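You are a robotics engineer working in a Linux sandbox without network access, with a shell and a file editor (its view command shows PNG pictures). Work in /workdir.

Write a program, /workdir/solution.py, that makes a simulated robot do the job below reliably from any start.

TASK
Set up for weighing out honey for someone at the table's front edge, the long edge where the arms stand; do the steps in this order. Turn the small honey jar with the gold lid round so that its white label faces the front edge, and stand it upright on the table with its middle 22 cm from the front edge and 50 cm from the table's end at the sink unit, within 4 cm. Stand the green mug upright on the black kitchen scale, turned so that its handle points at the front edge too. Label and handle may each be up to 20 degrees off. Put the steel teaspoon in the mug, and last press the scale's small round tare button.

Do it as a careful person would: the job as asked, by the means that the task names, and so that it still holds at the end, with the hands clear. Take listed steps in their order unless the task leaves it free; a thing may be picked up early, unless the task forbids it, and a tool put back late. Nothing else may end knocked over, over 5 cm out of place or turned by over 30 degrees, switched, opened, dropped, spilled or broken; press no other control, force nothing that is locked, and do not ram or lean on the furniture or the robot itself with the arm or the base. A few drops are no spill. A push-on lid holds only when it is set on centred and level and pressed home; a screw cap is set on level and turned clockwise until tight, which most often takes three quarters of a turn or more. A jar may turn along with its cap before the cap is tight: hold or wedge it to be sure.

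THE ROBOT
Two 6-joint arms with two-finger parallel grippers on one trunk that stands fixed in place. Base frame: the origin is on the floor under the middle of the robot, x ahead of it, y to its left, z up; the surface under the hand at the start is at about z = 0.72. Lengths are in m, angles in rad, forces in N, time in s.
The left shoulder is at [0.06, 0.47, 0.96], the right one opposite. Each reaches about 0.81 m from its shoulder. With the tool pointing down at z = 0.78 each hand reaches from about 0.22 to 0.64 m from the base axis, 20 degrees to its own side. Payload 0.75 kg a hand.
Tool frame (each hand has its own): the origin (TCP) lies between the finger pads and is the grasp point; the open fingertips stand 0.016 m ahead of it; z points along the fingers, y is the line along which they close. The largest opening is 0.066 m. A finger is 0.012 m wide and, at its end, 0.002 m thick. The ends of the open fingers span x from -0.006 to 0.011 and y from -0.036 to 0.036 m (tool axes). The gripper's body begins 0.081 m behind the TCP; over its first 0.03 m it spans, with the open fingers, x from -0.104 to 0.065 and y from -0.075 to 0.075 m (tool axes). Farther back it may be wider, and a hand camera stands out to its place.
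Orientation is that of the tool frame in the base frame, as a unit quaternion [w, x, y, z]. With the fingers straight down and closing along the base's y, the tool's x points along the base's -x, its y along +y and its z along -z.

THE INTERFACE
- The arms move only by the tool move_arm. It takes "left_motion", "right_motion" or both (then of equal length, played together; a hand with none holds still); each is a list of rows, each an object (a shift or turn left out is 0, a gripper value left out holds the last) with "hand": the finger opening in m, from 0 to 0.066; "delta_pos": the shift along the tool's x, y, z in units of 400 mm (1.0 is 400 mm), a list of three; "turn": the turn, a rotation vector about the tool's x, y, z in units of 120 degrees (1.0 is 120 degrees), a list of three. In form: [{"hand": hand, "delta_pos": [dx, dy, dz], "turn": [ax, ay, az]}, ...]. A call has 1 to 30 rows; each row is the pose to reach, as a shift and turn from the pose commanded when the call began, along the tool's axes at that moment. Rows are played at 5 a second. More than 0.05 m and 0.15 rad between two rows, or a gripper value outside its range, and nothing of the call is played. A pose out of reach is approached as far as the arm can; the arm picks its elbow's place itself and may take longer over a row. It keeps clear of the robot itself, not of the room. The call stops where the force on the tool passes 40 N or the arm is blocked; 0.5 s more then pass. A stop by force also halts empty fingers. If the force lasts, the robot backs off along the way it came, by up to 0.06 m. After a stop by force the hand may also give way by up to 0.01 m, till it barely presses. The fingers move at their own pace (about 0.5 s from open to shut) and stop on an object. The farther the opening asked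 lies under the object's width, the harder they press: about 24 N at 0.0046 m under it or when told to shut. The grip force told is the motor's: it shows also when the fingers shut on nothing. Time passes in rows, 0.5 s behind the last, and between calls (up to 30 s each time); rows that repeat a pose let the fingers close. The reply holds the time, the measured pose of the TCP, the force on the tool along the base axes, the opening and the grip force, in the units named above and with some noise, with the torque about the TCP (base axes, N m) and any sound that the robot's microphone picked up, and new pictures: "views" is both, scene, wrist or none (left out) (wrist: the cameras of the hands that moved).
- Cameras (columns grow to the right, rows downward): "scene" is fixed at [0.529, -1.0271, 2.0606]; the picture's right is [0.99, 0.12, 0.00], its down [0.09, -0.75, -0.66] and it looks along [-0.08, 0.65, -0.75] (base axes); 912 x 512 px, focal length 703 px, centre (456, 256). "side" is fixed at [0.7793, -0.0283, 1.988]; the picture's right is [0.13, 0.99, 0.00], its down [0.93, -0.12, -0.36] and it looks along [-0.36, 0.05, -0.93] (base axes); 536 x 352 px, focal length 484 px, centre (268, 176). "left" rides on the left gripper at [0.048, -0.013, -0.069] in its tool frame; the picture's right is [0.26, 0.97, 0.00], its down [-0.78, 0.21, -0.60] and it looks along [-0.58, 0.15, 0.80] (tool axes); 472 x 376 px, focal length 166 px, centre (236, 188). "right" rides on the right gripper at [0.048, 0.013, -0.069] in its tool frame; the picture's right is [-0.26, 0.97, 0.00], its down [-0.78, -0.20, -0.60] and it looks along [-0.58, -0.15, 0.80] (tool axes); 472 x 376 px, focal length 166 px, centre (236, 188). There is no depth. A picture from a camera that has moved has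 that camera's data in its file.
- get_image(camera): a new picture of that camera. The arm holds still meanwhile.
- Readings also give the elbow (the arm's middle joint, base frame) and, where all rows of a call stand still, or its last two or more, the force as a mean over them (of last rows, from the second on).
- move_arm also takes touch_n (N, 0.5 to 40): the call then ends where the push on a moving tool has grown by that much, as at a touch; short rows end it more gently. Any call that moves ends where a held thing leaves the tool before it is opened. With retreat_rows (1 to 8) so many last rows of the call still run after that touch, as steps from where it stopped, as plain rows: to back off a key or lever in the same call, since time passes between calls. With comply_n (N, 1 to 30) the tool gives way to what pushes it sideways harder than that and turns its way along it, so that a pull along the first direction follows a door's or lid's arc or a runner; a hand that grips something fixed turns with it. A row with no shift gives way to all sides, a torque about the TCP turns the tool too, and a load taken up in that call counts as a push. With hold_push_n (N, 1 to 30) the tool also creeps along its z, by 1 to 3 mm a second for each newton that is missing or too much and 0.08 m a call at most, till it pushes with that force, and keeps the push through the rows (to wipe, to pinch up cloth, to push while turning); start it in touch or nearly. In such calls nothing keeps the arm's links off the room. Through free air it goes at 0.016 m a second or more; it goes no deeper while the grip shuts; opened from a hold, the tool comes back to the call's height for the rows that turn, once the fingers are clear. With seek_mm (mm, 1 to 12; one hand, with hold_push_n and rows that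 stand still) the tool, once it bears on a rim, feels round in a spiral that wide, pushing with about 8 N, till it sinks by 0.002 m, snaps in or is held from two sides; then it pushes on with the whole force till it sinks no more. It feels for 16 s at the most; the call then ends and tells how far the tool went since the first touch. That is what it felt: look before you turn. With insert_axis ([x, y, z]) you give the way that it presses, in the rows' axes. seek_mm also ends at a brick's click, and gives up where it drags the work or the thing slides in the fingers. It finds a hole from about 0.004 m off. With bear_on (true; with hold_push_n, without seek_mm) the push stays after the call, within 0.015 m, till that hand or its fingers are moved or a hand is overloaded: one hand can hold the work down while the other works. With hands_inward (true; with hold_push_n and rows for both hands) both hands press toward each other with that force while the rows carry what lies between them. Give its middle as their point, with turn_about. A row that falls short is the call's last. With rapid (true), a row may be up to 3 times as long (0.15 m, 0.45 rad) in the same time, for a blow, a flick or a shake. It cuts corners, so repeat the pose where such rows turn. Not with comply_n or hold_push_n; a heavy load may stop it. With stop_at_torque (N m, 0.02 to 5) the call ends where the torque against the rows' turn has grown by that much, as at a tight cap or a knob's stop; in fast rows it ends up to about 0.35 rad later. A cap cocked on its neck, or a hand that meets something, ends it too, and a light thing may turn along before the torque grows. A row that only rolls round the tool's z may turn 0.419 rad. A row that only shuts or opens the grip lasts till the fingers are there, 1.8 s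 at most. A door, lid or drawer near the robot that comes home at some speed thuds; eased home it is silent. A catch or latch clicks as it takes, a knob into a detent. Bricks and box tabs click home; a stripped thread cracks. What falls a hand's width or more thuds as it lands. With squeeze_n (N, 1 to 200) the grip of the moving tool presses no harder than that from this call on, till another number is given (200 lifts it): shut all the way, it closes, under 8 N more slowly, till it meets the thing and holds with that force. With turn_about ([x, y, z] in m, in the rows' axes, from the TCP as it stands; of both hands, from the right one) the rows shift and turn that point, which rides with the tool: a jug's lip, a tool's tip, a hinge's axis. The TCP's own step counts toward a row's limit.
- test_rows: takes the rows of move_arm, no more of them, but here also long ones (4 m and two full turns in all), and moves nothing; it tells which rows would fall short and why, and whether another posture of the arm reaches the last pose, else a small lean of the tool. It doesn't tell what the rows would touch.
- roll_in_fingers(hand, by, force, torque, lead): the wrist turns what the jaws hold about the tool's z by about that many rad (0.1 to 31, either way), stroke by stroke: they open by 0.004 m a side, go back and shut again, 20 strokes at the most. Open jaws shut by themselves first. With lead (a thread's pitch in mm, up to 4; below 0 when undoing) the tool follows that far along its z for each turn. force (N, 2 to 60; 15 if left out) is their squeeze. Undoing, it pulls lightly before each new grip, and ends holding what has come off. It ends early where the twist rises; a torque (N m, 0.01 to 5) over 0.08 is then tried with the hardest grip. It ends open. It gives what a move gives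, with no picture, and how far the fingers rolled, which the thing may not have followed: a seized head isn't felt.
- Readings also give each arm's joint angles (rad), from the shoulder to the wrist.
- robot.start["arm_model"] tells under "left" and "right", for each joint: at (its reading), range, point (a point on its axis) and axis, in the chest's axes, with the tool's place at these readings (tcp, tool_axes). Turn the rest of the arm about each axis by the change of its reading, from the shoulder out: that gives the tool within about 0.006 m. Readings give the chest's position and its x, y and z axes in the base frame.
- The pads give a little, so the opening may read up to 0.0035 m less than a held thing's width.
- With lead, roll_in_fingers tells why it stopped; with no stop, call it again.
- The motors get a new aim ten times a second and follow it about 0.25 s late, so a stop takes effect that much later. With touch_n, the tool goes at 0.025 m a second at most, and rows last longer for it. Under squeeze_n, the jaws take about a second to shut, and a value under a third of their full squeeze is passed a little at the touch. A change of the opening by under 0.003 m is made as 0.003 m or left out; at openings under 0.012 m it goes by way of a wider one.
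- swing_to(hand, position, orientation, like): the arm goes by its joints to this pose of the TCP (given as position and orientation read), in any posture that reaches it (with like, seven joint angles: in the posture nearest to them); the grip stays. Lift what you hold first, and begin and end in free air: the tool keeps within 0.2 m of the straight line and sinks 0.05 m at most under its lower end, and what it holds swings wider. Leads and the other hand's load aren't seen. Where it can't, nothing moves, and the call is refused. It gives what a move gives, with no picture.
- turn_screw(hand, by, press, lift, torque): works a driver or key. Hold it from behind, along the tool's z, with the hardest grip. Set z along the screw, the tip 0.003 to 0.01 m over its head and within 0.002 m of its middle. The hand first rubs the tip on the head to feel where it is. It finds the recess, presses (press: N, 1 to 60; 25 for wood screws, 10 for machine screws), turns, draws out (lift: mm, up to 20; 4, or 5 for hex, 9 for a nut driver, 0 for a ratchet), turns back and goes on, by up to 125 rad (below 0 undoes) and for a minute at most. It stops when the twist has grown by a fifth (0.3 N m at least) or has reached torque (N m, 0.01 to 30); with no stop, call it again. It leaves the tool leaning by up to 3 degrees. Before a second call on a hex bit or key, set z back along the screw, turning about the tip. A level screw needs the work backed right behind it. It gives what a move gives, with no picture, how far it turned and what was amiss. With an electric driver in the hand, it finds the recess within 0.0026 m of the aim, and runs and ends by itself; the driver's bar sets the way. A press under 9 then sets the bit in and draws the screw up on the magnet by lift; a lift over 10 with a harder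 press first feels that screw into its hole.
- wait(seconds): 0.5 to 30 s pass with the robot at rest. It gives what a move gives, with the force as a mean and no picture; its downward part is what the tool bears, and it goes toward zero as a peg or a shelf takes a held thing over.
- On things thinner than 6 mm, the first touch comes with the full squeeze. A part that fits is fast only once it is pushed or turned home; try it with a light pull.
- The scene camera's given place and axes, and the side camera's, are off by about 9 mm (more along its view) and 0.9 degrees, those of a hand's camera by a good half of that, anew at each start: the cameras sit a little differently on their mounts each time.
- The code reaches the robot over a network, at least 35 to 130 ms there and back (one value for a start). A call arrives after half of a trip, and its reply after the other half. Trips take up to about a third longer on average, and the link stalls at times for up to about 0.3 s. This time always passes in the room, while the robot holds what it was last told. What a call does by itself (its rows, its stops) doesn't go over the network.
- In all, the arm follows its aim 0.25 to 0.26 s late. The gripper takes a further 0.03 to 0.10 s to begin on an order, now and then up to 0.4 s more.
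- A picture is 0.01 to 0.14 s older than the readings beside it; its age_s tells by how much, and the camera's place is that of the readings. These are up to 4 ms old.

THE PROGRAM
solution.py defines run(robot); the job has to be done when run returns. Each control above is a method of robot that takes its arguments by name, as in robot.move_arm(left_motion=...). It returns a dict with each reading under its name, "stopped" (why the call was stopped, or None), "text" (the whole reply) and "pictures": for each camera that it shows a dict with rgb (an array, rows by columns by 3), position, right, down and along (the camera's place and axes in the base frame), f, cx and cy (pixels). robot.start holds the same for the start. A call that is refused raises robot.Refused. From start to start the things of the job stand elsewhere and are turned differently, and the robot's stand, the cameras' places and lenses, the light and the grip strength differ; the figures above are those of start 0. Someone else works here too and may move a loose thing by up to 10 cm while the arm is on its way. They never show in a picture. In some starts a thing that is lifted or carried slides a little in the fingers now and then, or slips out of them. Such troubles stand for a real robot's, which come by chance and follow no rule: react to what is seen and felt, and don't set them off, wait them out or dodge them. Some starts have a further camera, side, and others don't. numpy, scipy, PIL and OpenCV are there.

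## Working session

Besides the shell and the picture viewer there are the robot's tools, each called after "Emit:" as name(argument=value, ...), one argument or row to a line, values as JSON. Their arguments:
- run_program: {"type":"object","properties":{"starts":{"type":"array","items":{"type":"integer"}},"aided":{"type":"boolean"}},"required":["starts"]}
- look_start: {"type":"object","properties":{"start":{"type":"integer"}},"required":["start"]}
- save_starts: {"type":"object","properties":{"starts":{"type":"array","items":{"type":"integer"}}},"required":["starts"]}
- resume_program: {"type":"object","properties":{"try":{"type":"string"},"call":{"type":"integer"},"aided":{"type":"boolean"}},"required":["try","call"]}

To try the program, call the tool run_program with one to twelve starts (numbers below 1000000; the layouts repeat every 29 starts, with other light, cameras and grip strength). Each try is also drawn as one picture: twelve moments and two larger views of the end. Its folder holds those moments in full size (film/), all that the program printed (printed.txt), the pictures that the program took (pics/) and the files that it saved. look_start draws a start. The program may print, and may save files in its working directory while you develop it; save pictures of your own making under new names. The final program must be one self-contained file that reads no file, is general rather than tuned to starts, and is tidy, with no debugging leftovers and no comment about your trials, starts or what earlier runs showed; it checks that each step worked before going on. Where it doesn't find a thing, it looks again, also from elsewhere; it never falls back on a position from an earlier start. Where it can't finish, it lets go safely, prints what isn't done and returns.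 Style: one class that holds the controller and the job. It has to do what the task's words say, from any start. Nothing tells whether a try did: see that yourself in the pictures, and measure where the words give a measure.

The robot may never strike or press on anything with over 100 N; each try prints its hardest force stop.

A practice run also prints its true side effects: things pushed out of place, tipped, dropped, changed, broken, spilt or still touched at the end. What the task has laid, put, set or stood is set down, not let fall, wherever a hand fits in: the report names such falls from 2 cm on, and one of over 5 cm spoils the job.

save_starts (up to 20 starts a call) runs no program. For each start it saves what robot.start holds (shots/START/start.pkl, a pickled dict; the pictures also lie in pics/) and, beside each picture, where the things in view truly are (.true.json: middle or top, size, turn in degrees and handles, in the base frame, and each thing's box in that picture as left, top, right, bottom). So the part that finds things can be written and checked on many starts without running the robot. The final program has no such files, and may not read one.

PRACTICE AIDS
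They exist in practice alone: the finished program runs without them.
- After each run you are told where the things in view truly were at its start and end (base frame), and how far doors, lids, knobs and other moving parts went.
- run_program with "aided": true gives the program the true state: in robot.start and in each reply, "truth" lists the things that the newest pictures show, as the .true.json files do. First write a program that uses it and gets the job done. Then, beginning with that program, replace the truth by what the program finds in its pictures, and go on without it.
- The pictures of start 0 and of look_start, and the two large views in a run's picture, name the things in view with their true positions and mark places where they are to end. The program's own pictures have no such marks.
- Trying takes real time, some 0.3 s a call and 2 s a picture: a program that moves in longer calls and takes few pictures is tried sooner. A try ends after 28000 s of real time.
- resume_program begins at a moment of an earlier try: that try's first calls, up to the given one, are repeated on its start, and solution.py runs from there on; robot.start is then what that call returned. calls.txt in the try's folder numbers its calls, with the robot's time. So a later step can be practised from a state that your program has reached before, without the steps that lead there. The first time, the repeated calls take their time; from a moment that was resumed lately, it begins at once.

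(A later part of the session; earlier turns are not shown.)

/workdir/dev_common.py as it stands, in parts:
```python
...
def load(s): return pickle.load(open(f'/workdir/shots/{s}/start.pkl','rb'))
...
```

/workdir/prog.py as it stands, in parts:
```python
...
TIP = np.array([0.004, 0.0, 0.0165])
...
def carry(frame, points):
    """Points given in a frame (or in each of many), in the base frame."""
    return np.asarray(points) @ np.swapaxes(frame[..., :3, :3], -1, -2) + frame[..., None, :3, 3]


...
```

```bash
cd /workdir && cat > t27.py <<'E'
from dev_replay import *
import sys
for d in sorted(glob.glob('runs/%s_*'%sys.argv[1])):
    print(d)
    for r in pickle.load(open(d+'/res.pkl','rb')):
        s='%.0f %3d t%3s y%4s'%(r['along']*1e3,r['squeeze'],r.get('tilt'),r.get('yaw'))
        if r.get('before'): b=r['before'][0]; s+=' roll%2d z%.1f f%2.0f'%(b['tilt'],r['z']*1e3-720,r['f'])
        s+=' w'+'/'.join('%.1f'%(r[k]*1e3) for k in ('w0','w1','w2') if k in r)
        for k in 'ab':
            if k in r and r[k][0]:
                t=r[k][0][0]; s+=' | z%.0f t%d'%((t['centre'][2]-carry(r[k][1],[TIP])[0,2])*1e3,t['tilt'])
        print(s,r.get('trouble','')[:45],r.get('error','')[-40:].strip())
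E
python3 t27.py 016
```

```text
runs/016_start0
-86 200 t 15 y 180 roll 0 z1.1 f24 w7.2/7.2/7.2 | z6 t1 | z6 t1  
-86  12 t-15 y 180 roll 0 z2.4 f11 w7.9/7.9/7.9 | z5 t0 | z5 t0  
-74 200 t-15 y 180 w the spoon is not where it was 
-74  12 t  0 y 180 roll13 z0.2 f20 w6.8/6.8/6.8 | z7 t13 | z7 t13  
-86 200 t-15 y 180 roll 5 z1.8 f24 w7.6/7.6/7.6 | z5 t5 | z5 t5  
-86  12 t-28 y 180 roll 5 z3.6 f18 w7.9/7.9/7.9 | z3 t5 | z3 t5  
-74 200 t 28 y   0 roll 0 z2.2 f24 w6.8/6.8/6.8 | z5 t0 | z5 t1  
-74  12 t-28 y 180 roll 5 z3.5 f12 w7.2/7.2/7.2 | z3 t4 | z4 t5  
-86 200 t-28 y 180 roll 0 z3.4 f24 w7.6/7.6/7.6 | z4 t0 | z4 t1  
-86  12 t-28 y 180 roll 5 z3.3 f12 w7.9/7.9/7.9 | z4 t3 | z3 t3  
-74 200 t-28 y 180 roll18 z3.4 f24 w6.8/6.8/6.5 | z3 t17 | z4 t18  
-74  12 t-28 y 180 roll18 z3.6 f20 w6.8/6.8/6.8 | z3 t18 | z4 t18  
-86 200 t 15 y 180 roll13 z1.7 f25 w6.8/1.4/1.4 | z9 t86 | z8 t86  
-86  12 t-15 y 180 roll13 z2.1 f20 w7.2/7.2/6.8 | z5 t13 | z5 t13  
-74 200 t 15 y 180 roll13 z1.5 f24 w6.5/6.5/6.5 | z6 t13 | z6 t13  
-74  12 t  0 y 180 roll18 z0.1 f20 w6.5/6.5/6.5 | z7 t19 | z7 t18  
runs/016_start13
-86 200 t 28 y 180 roll 0 z2.8 f33 w7.0/7.0/7.0 | z4 t1 | z4 t1  
-86  12 t  0 y 180 roll18 z0.1 f21 w7.3/7.0/7.0 | z7 t21 | z8 t21  
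-74 200 t 15 y 180 roll176 z1.2 f33 w6.5/6.5/6.5 | z7 t176 | z6 t175  
-74  12 t 15 y 180 w the spoon is not in the grip 
-86 200 t  0 y 180 w the spoon is not where it was 
-86  12 t 28 y 180 w the spoon is not where it was 
-74 200 t-15 y 180 roll176 z1.5 f33 w6.5/6.5/6.5 | z7 t177 | z6 t177  
-74  12 t-15 y 180 roll176 z2.1 f21 w6.5/6.5/6.5 | z6 t173 | z6 t173  
-86 200 t  0 y 180 roll176 z-0.5 f34 w5.1/5.1/5.1 | z9 t173 | z10 t173  
-86  12 t  0 y 180 roll176 z-0.1 f14 w5.4/5.4/5.4 | z9 t174 | z9 t174  
-74 200 t  0 y 180 roll176 z0.7 f33 w6.2/6.2/6.2 | z8 t176 | z7 t176  
-74  12 t  0 y   0 w the spoon is not in the grip 
-86 200 t-28 y   0 roll18 z2.7 f33 w6.5/6.5/6.5 | z5 t15 | z5 t15  
-86  12 t-28 y   0 roll18 z3.3 f23 w6.7/6.7/6.7 | z4 t17 | z4 t17  
-74 200 t-28 y   0 roll13 z3.1 f33 w6.2/5.9/5.9 | z4 t13 | z4 t14  
-74  12 t-28 y   0 roll18 z2.8 f24 w6.2 stopped in row 6 (left hand): the held thing  
runs/016_start4
-86 200 t 15 y 180 w the spoon is not in the grip 
-86  12 t-28 y 180 roll 0 z2.6 f16 w7.7/7.7/7.7 | z5 t0 | z5 t0  
-74 200 t-28 y 180 roll 0 z2.6 f32 w6.6/6.6/6.6 | z5 t2 | z6 t2  
-74  12 t-28 y 180 roll18 z2.5 f21 w6.6/6.6/6.6 | z5 t18 | z5 t19  
-86 200 t-28 y 180 roll18 z1.9 f33 w7.0/7.0/7.0 | z6 t17 | z6 t18  
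-86  12 t-28 y 180 roll18 z2.1 f23 w7.0/7.0/7.0 | z6 t18 | z6 t18  
-74 200 t 28 y   0 roll 0 z1.0 f33 w6.3/6.3/6.3 | z6 t0 | z6 t0  
-74  12 t-15 y 180 roll 5 z0.7 f22 w6.6/6.6/6.6 | z6 t1 | z7 t2  
-86 200 t-28 y 180 roll 0 z2.1 f33 w7.3/7.3/7.3 | z5 t0 | z5 t1  
-86  12 t-28 y 180 roll18 z2.5 f22 w7.3/7.3/7.3 | z5 t17 | z5 t18  
-74 200 t-15 y 180 roll18 z0.5 f33 w6.3/6.3/6.3 | z8 t18 | z7 t18  
-74  12 t-15 y 180 roll13 z0.5 f21 w6.6/6.6/6.6 | z7 t14 | z7 t14  
-86 200 t  0 y 180 roll18 z-1.6 f32 w7.0/7.0/7.0 | z9 t17 | z9 t18  
-86  12 t  0 y 180 roll 3 z-1.4 f23 w7.7/7.7/7.7 | z9 t4 | z9 t5  
-74 200 t-28 y 180 roll 0 z2.0 f33 w6.6/6.6/6.6 | z6 t0 | z6 t1  
-74  12 t-28 y 180 roll18 z2.5 f24 w6.3/6.3/6.3 | z5 t15 | z5 t15  
runs/016_start8
-86 200 t  0 y 180 roll 0 z-0.2 f24 w7.6/7.6/7.6 | z7 t1 | z4 t5  
-86  12 t  0 y 180 roll 5 z-0.7 f11 w7.9/7.9/7.9 | z7 t4 | z4 t6  
-74 200 t-28 y 180 roll18 z2.6 f24 w6.6/6.6/6.6 | z5 t18 | z5 t18  
-74  12 t-28 y 180 roll13 z2.9 f20 w6.9/6.9/6.9 | z4 t13 | z4 t14  
-86 200 t-15 y 180 roll13 z1.5 f24 w7.3/6.9/6.9 | z5 t16 | z6 t16  
-86  12 t-28 y 180 roll176 z2.7 f17 w7.3/7.3/7.3 | z6 t176 | z5 t176  
-74 200 t  0 y 180 roll176 z-0.2 f24 w6.3/6.3/6.3 | z9 t176 | z7 t174  
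-74  12 t  0 y 180 roll176 z-0.3 f20 w6.3/6.3/6.3 | z9 t176 | z8 t176  
-86 200 t-28 y 180 roll176 z2.9 f24 w7.3/7.3/7.3 | z5 t176 | z6 t176  
-86  12 t-28 y 180 roll176 z4.3 f18 w7.6/7.6/7.6 | z5 t176 | z4 t176  
-74 200 t-28 y 180 roll176 z2.7 f24 w6.9/6.9/6.9 | z5 t176 | z6 t176  
-74  12 t  0 y 180 roll176 z0.3 f12 w5.3/5.3/5.0 | z10 t175 | z10 t172  
-86 200 t-28 y 180 roll176 z4.1 f24 w7.3/7.3/7.3 | z4 t176 | z4 t176  
-86  12 t-15 y 180 roll176 z2.2 f14 w6.3/6.3/6.3 | z6 t177 | z6 t177  
-74 200 t-28 y 180 roll176 z3.3 f24 w6.9/6.9/6.9 | z-8 t163 | z-8 t163  
-74  12 t  0 y 180 roll176 z-0.3 f21 w6.3/6.3/6.3 | z9 t175 | z7 t172  
```

```bash
cd /workdir && wc -l src/*.py && cat src/a_head.py src/b_geometry.py
```

```text
   68 src/a_head.py
  138 src/b_geometry.py
  194 src/c_views.py
  197 src/d_find.py
  142 src/e_plan.py
  608 src/f_control.py
 1347 total
"""Set up for weighing out honey: jar, mug on the scale, spoon in the mug, tare.

Lengths are in m and angles in rad, in the base frame. The arms' readings are degrees off, so
the program first calibrates both arms and all cameras on the grain of the table. Each thing
is then moved in a loop of look, plan, grip, set down and look again.
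"""
from itertools import combinations, product
from types import SimpleNamespace as Record

import cv2
import numpy as np
from scipy.ndimage import map_coordinates
from scipy.optimize import least_squares
from scipy.spatial.transform import Rotation

TABLE = 0.72
HANDS = ("left", "right")
X, Y, UP = LIGHT, BLUE, GREEN = np.eye(3)
DEG = np.pi / 180

# The things, each in its own axes: z up from its foot, x toward the label, the handle or the spoon's tip.
JAR_RADIUS, JAR_HEIGHT, LABEL_HALF = 0.035, 0.099, 98 * DEG
MUG_RADIUS, MUG_HEIGHT, MUG_FLOOR = 0.039, 0.095, 0.01
MUG_HANDLE = np.array([[48, 0, 81], [56, 0, 80], [64, 0, 74], [69, 0, 64], [69, 0, 52], [64, 0, 40], [56, 0, 30]]) / 1000
SPOON_HANDLE = np.array([[x, 0, z] for x, z in zip(np.linspace(-0.113, -0.033, 9),
                                                   np.array([2, 2, 2.5, 4, 6, 8, 10, 12, 13]) / 1000)])
KETTLE_HANDLE = np.array([[105, 0, 195], [118, 0, 188], [130, 0, 175], [142, 0, 140], [140, 0, 100]]) / 1000
SPOON_TIP, SPOON_GRIP, SPOON_NECK = np.array([0.022, 0, 0.009]), -0.086, -0.042
SCALE_HALF, SCALE_TOP = np.array([0.11, 0.085, 0]), 0.018
PAN, BUTTON = np.array([0.018, 0, SCALE_TOP]), np.array([-0.086, -0.055, 0.021])
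DISPLAY, DISPLAY_HALF = np.array([-0.0865, 0, 0.0185]), np.array([0.0124, 0.0306, 0])

# The gripper in tool axes. For a finger, y counts outward from its pad.
OPEN = 0.066
TIP = np.array([0.004, 0.0, 0.0165])
FINGER_EDGE = np.array([[0.0142, 0.0162, -0.0135], [0.009, 0.0002, 0.0165],
                        [-0.0014, 0.0002, 0.0165], [-0.0156, 0.0041, -0.0235]])
FINGER_HULL = np.vstack([FINGER_EDGE, [[0.018, 0.034, -0.035], [0.02, 0.04, -0.06], [0.02, 0.005, -0.06],
                                       [-0.031, 0.006, -0.066], [-0.045, 0.008, -0.1], [-0.045, 0.045, -0.1]]])
# Slices of a finger (z, least and greatest x and y), and balls (x, y, z, radius) that cover the gripper's body.
FINGER_SLICES = [(0.0165, -0.002, 0.009, 0, 0.002), (0.001, -0.007, 0.012, 0.002, 0.01), (-0.014, -0.012, 0.014, 0.003, 0.017),
                 (-0.035, -0.02, 0.018, 0.005, 0.034), (-0.06, -0.03, 0.02, 0.005, 0.04)]
BODY = np.array([(x, y, -0.093, 0.016) for x in (-0.018, 0.018) for y in (-0.06, -0.02, 0.02, 0.06)]
                + [(x, y, z, 0.012) for x in (-0.094, -0.06) for y in (-0.012, 0.012) for z in (-0.087, -0.11)]
                + [(0.053, y, z, 0.014) for y in (-0.02, 0.02) for z in (-0.072, -0.1)]
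                + [(0, 0, z, 0.04) for z in (-0.135, -0.17, -0.21)])

# How far each joint trails its command, going backward and forward: close in, per m of reach, and per kg m of load.
LAG = np.array([[-4, -5, -12, -4, -7, -5], [4, 2, 6, 4, 1, 5]]) / 1000
LAG_BY_REACH = np.array([[0, -80, 0, 0, 0, 0], [0, -18, 0, 0, 0, 0]]) / 1000
LAG_BY_LOAD = np.array([[0, -103, -80, 0, 0, 0], [0, -39, -25, 0, 0, 0]]) / 1000
MOST_EFFORT = 1.34  # kg m that the shoulder can raise, with the arm's own weight

# Where the left hand looks from at first (x, y, z, yaw, tilt); the right one mirrors it.
SURVEY = [(0.33, 0.33, 1.04, -0.1, 0.0), (0.46, 0.30, 1.02, -1.3, 0.1), (0.44, 0.17, 1.0, -2.3, -0.1),
          (0.50, 0.11, 0.99, -1.0, 0.35), (0.32, 0.05, 1.0, -0.4, 0.0), (0.43, 0.16, 0.98, 0.8, -0.15),
          (0.43, 0.22, 0.98, 0.1, -0.3)]

# For each thing: its mass, the opening to reach for it, the least and greatest width in the grip, and how far the hand stands back.
HANDLING = {"jar": Record(mass=0.5, opening=OPEN, widths=(0.05, 0.064), back=0.045),
            "mug": Record(mass=0.3, opening=0.04, widths=(0.002, 0.012), back=0.06),
            "spoon": Record(mass=0.02, opening=0.024, widths=(0.002, 0.014), back=0.05)}
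LIFT = 0.02
INSERT = 0.11
FIXED, LOOSE = ("table", "kettle", "kettle base"), ("scale", "jar", "mug", "spoon")
JAR_GOAL = np.array([0.22, 0.5, 0])
CONVINCING = {"table": 0.25, "scale": 0.45, "panel": 0.4, "kettle": 0.25, "kettle base": 0.2, "jar": 0.25, "mug": 0.17,
              "spoon": 0.4, "spoon in mug": 0.27}


# ---------------------------------------------------------------- geometry and kinematics

def wrap(angle):
    return (angle + np.pi) % (2 * np.pi) - np.pi


def heading(angle):
    """Level unit vectors in the given directions."""
    return np.stack([np.cos(angle), np.sin(angle), np.zeros(np.shape(angle))], -1)


def bearing(vector):
    return np.arctan2(vector[..., 1], vector[..., 0])


def length(vector):
    return np.linalg.norm(vector, axis=-1)


def about(axis, angle):
    """Rotation matrices about the x (0), y (1) or z (2) axis."""
    i, j = (axis + 1) % 3, (axis + 2) % 3
    turn = np.zeros(np.shape(angle) + (3, 3))
    turn[..., axis, axis] = 1
    turn[..., i, i] = turn[..., j, j] = np.cos(angle)
    turn[..., j, i] = np.sin(angle)
    turn[..., i, j] = -np.sin(angle)
    return turn


def pose(axes=np.eye(3), origin=np.zeros(3)):
    result = np.zeros(np.broadcast_shapes(np.shape(axes)[:-2], np.shape(origin)[:-1]) + (4, 4))
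    result[..., :3, :3], result[..., :3, 3], result[..., 3, 3] = axes, origin, 1
    return result


def nudge(numbers):
    """The pose made of a rotation vector and a shift."""
    return pose(Rotation.from_rotvec(numbers[:3]).as_matrix(), numbers[3:6])


def shifted(frame, by):
    return pose(frame[..., :3, :3], frame[..., :3, 3] + by)


def carry(frame, points):
    """Points given in a frame (or in each of many), in the base frame."""
    return np.asarray(points) @ np.swapaxes(frame[..., :3, :3], -1, -2) + frame[..., None, :3, 3]


def rotation_vector(frame):
    return Rotation.from_matrix(frame[..., :3, :3]).as_rotvec()


def tool_pose(tips, yaw, tilt):
    """Fingertips at `tips`, closing level; the hand camera looks toward yaw, and they lean that way by tilt."""
    axes = about(2, yaw) @ about(1, np.pi - tilt)
    return pose(axes, tips - axes @ TIP)


def make_arm(start, side):
    model = start["arm_model"][side]
    shoulder, elbow, wrist = np.array(model["point"])[[1, 3, 5]]
    upper, limits = elbow - shoulder, np.array(model["range"])[[0, 1, 3, 4, 5, 6]]
    limits[2, 0], limits[4, 0] = 0.5, 0.15  # clear of the stretched elbow and the straight wrist
    return Record(side=side, sign=1 if side == "left" else -1, shoulder=shoulder + start["chest position"],
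                  links=(length(upper), length(wrist - elbow), length(model["tcp"] - wrist)), limits=limits,
                  rise=np.arcsin(upper[2] / length(upper)) + model["at"][1],
                  error=np.zeros(15), fingers=np.zeros(3), trim=np.zeros((2, 6)), load=0.0, opening=OPEN, command=None, adrift=True)


def forward(arm, joints):
    """Tool poses at these joint angles, with the elbow's and the wrist's places."""
    q = np.moveaxis(joints, -1, 0)
    upper = about(2, q[0]) @ about(1, q[1] - arm.rise)
    fore = about(2, q[0]) @ about(1, q[1] + q[2] - np.pi / 2)
    axes = fore @ about(0, q[3]) @ about(1, q[4]) @ about(0, q[5]) @ about(1, np.pi / 2)
    elbow = arm.shoulder + arm.links[0] * upper[..., 0]
    wrist = elbow + arm.links[1] * fore[..., 0]
    return pose(axes, wrist + arm.links[2] * axes[..., 2]), elbow, wrist


def inverse(arm, tool):
    """Joint angles for tool poses. Out of reach the elbow comes out straight, beyond its limit."""
    upper, fore, hand = arm.links
    wrist = tool[..., :3, 3] - hand * tool[..., :3, 2] - arm.shoulder
    out, span, yaw = length(wrist[..., :2]), length(wrist), bearing(wrist)
    rise = np.arctan2(wrist[..., 2], out) + np.arccos(
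        np.clip((upper ** 2 + span ** 2 - fore ** 2) / (2 * upper * span), -1, 1))
    slope = np.arctan2(wrist[..., 2] - upper * np.sin(rise), out - upper * np.cos(rise))
    rest = about(1, slope) @ about(2, -yaw) @ tool[..., :3, :3] @ about(1, -np.pi / 2)
    return np.stack([yaw, arm.rise - rise, np.pi / 2 - slope - arm.rise + rise,
                     np.arctan2(rest[..., 1, 0], -rest[..., 2, 0]), np.arccos(np.clip(rest[..., 0, 0], -1, 1)),
                     np.arctan2(rest[..., 0, 1], rest[..., 0, 2])], -1)


def true_pose(arm, joints):
    """Where the tool truly is at these readings, after the calibration."""
    return shifted(forward(arm, joints + arm.error[:6])[0], arm.error[6:9]) @ pose(origin=arm.fingers)


def joints_for(arm, tool):
    """The readings at which the tool truly has these poses."""
    return inverse(arm, shifted(tool @ pose(origin=-arm.fingers), -arm.error[6:9])) - arm.error[:6]


def slack(arm, joints):
    """How far the nearest joint is from its limit."""
    return np.minimum(joints - arm.limits[:, 0], arm.limits[:, 1] - joints).min(-1)


def friction(arm, joints, lead):
    """The command's lead over the joints that moves them backward (-1) or forward (1), or leaves them at rest (0)."""
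    tool, elbow, wrist = forward(arm, joints)
    levers = np.zeros(6)
    levers[1:3] = length((tool[:3, 3] - [arm.shoulder, elbow])[:, :2])
    backward, onward = LAG + arm.trim + length((wrist - arm.shoulder)[:2]) * LAG_BY_REACH + arm.load * levers * LAG_BY_LOAD
    return (onward + backward) / 2 + lead * (onward - backward) / 2


def can_lift(arm, path, mass):
    """Whether the shoulder is strong enough wherever it has to rise, at the start of a path and along it."""
    tool, _, wrist = forward(arm, path)
    effort = 1.5 * length((wrist - arm.shoulder)[:, :2]) + (0.6 + mass) * length((tool[:, :3, 3] - arm.shoulder)[:, :2])
    return effort[np.diff(path[:, 1], prepend=np.inf) < 0].max() < MOST_EFFORT


def on_fingers(points, opening):
    """Points of one finger, on both fingers."""
    return [(points + [0, opening / 2, 0]) * [1, side, 1] for side in (-1, 1)]


def eased(count):
    """Shares of the way from 0 to 1 that start and end gently."""
    share = np.linspace(0, 1, count + 1)[1:]
    return share - 0.6 * np.sin(2 * np.pi * share) / (2 * np.pi)
```

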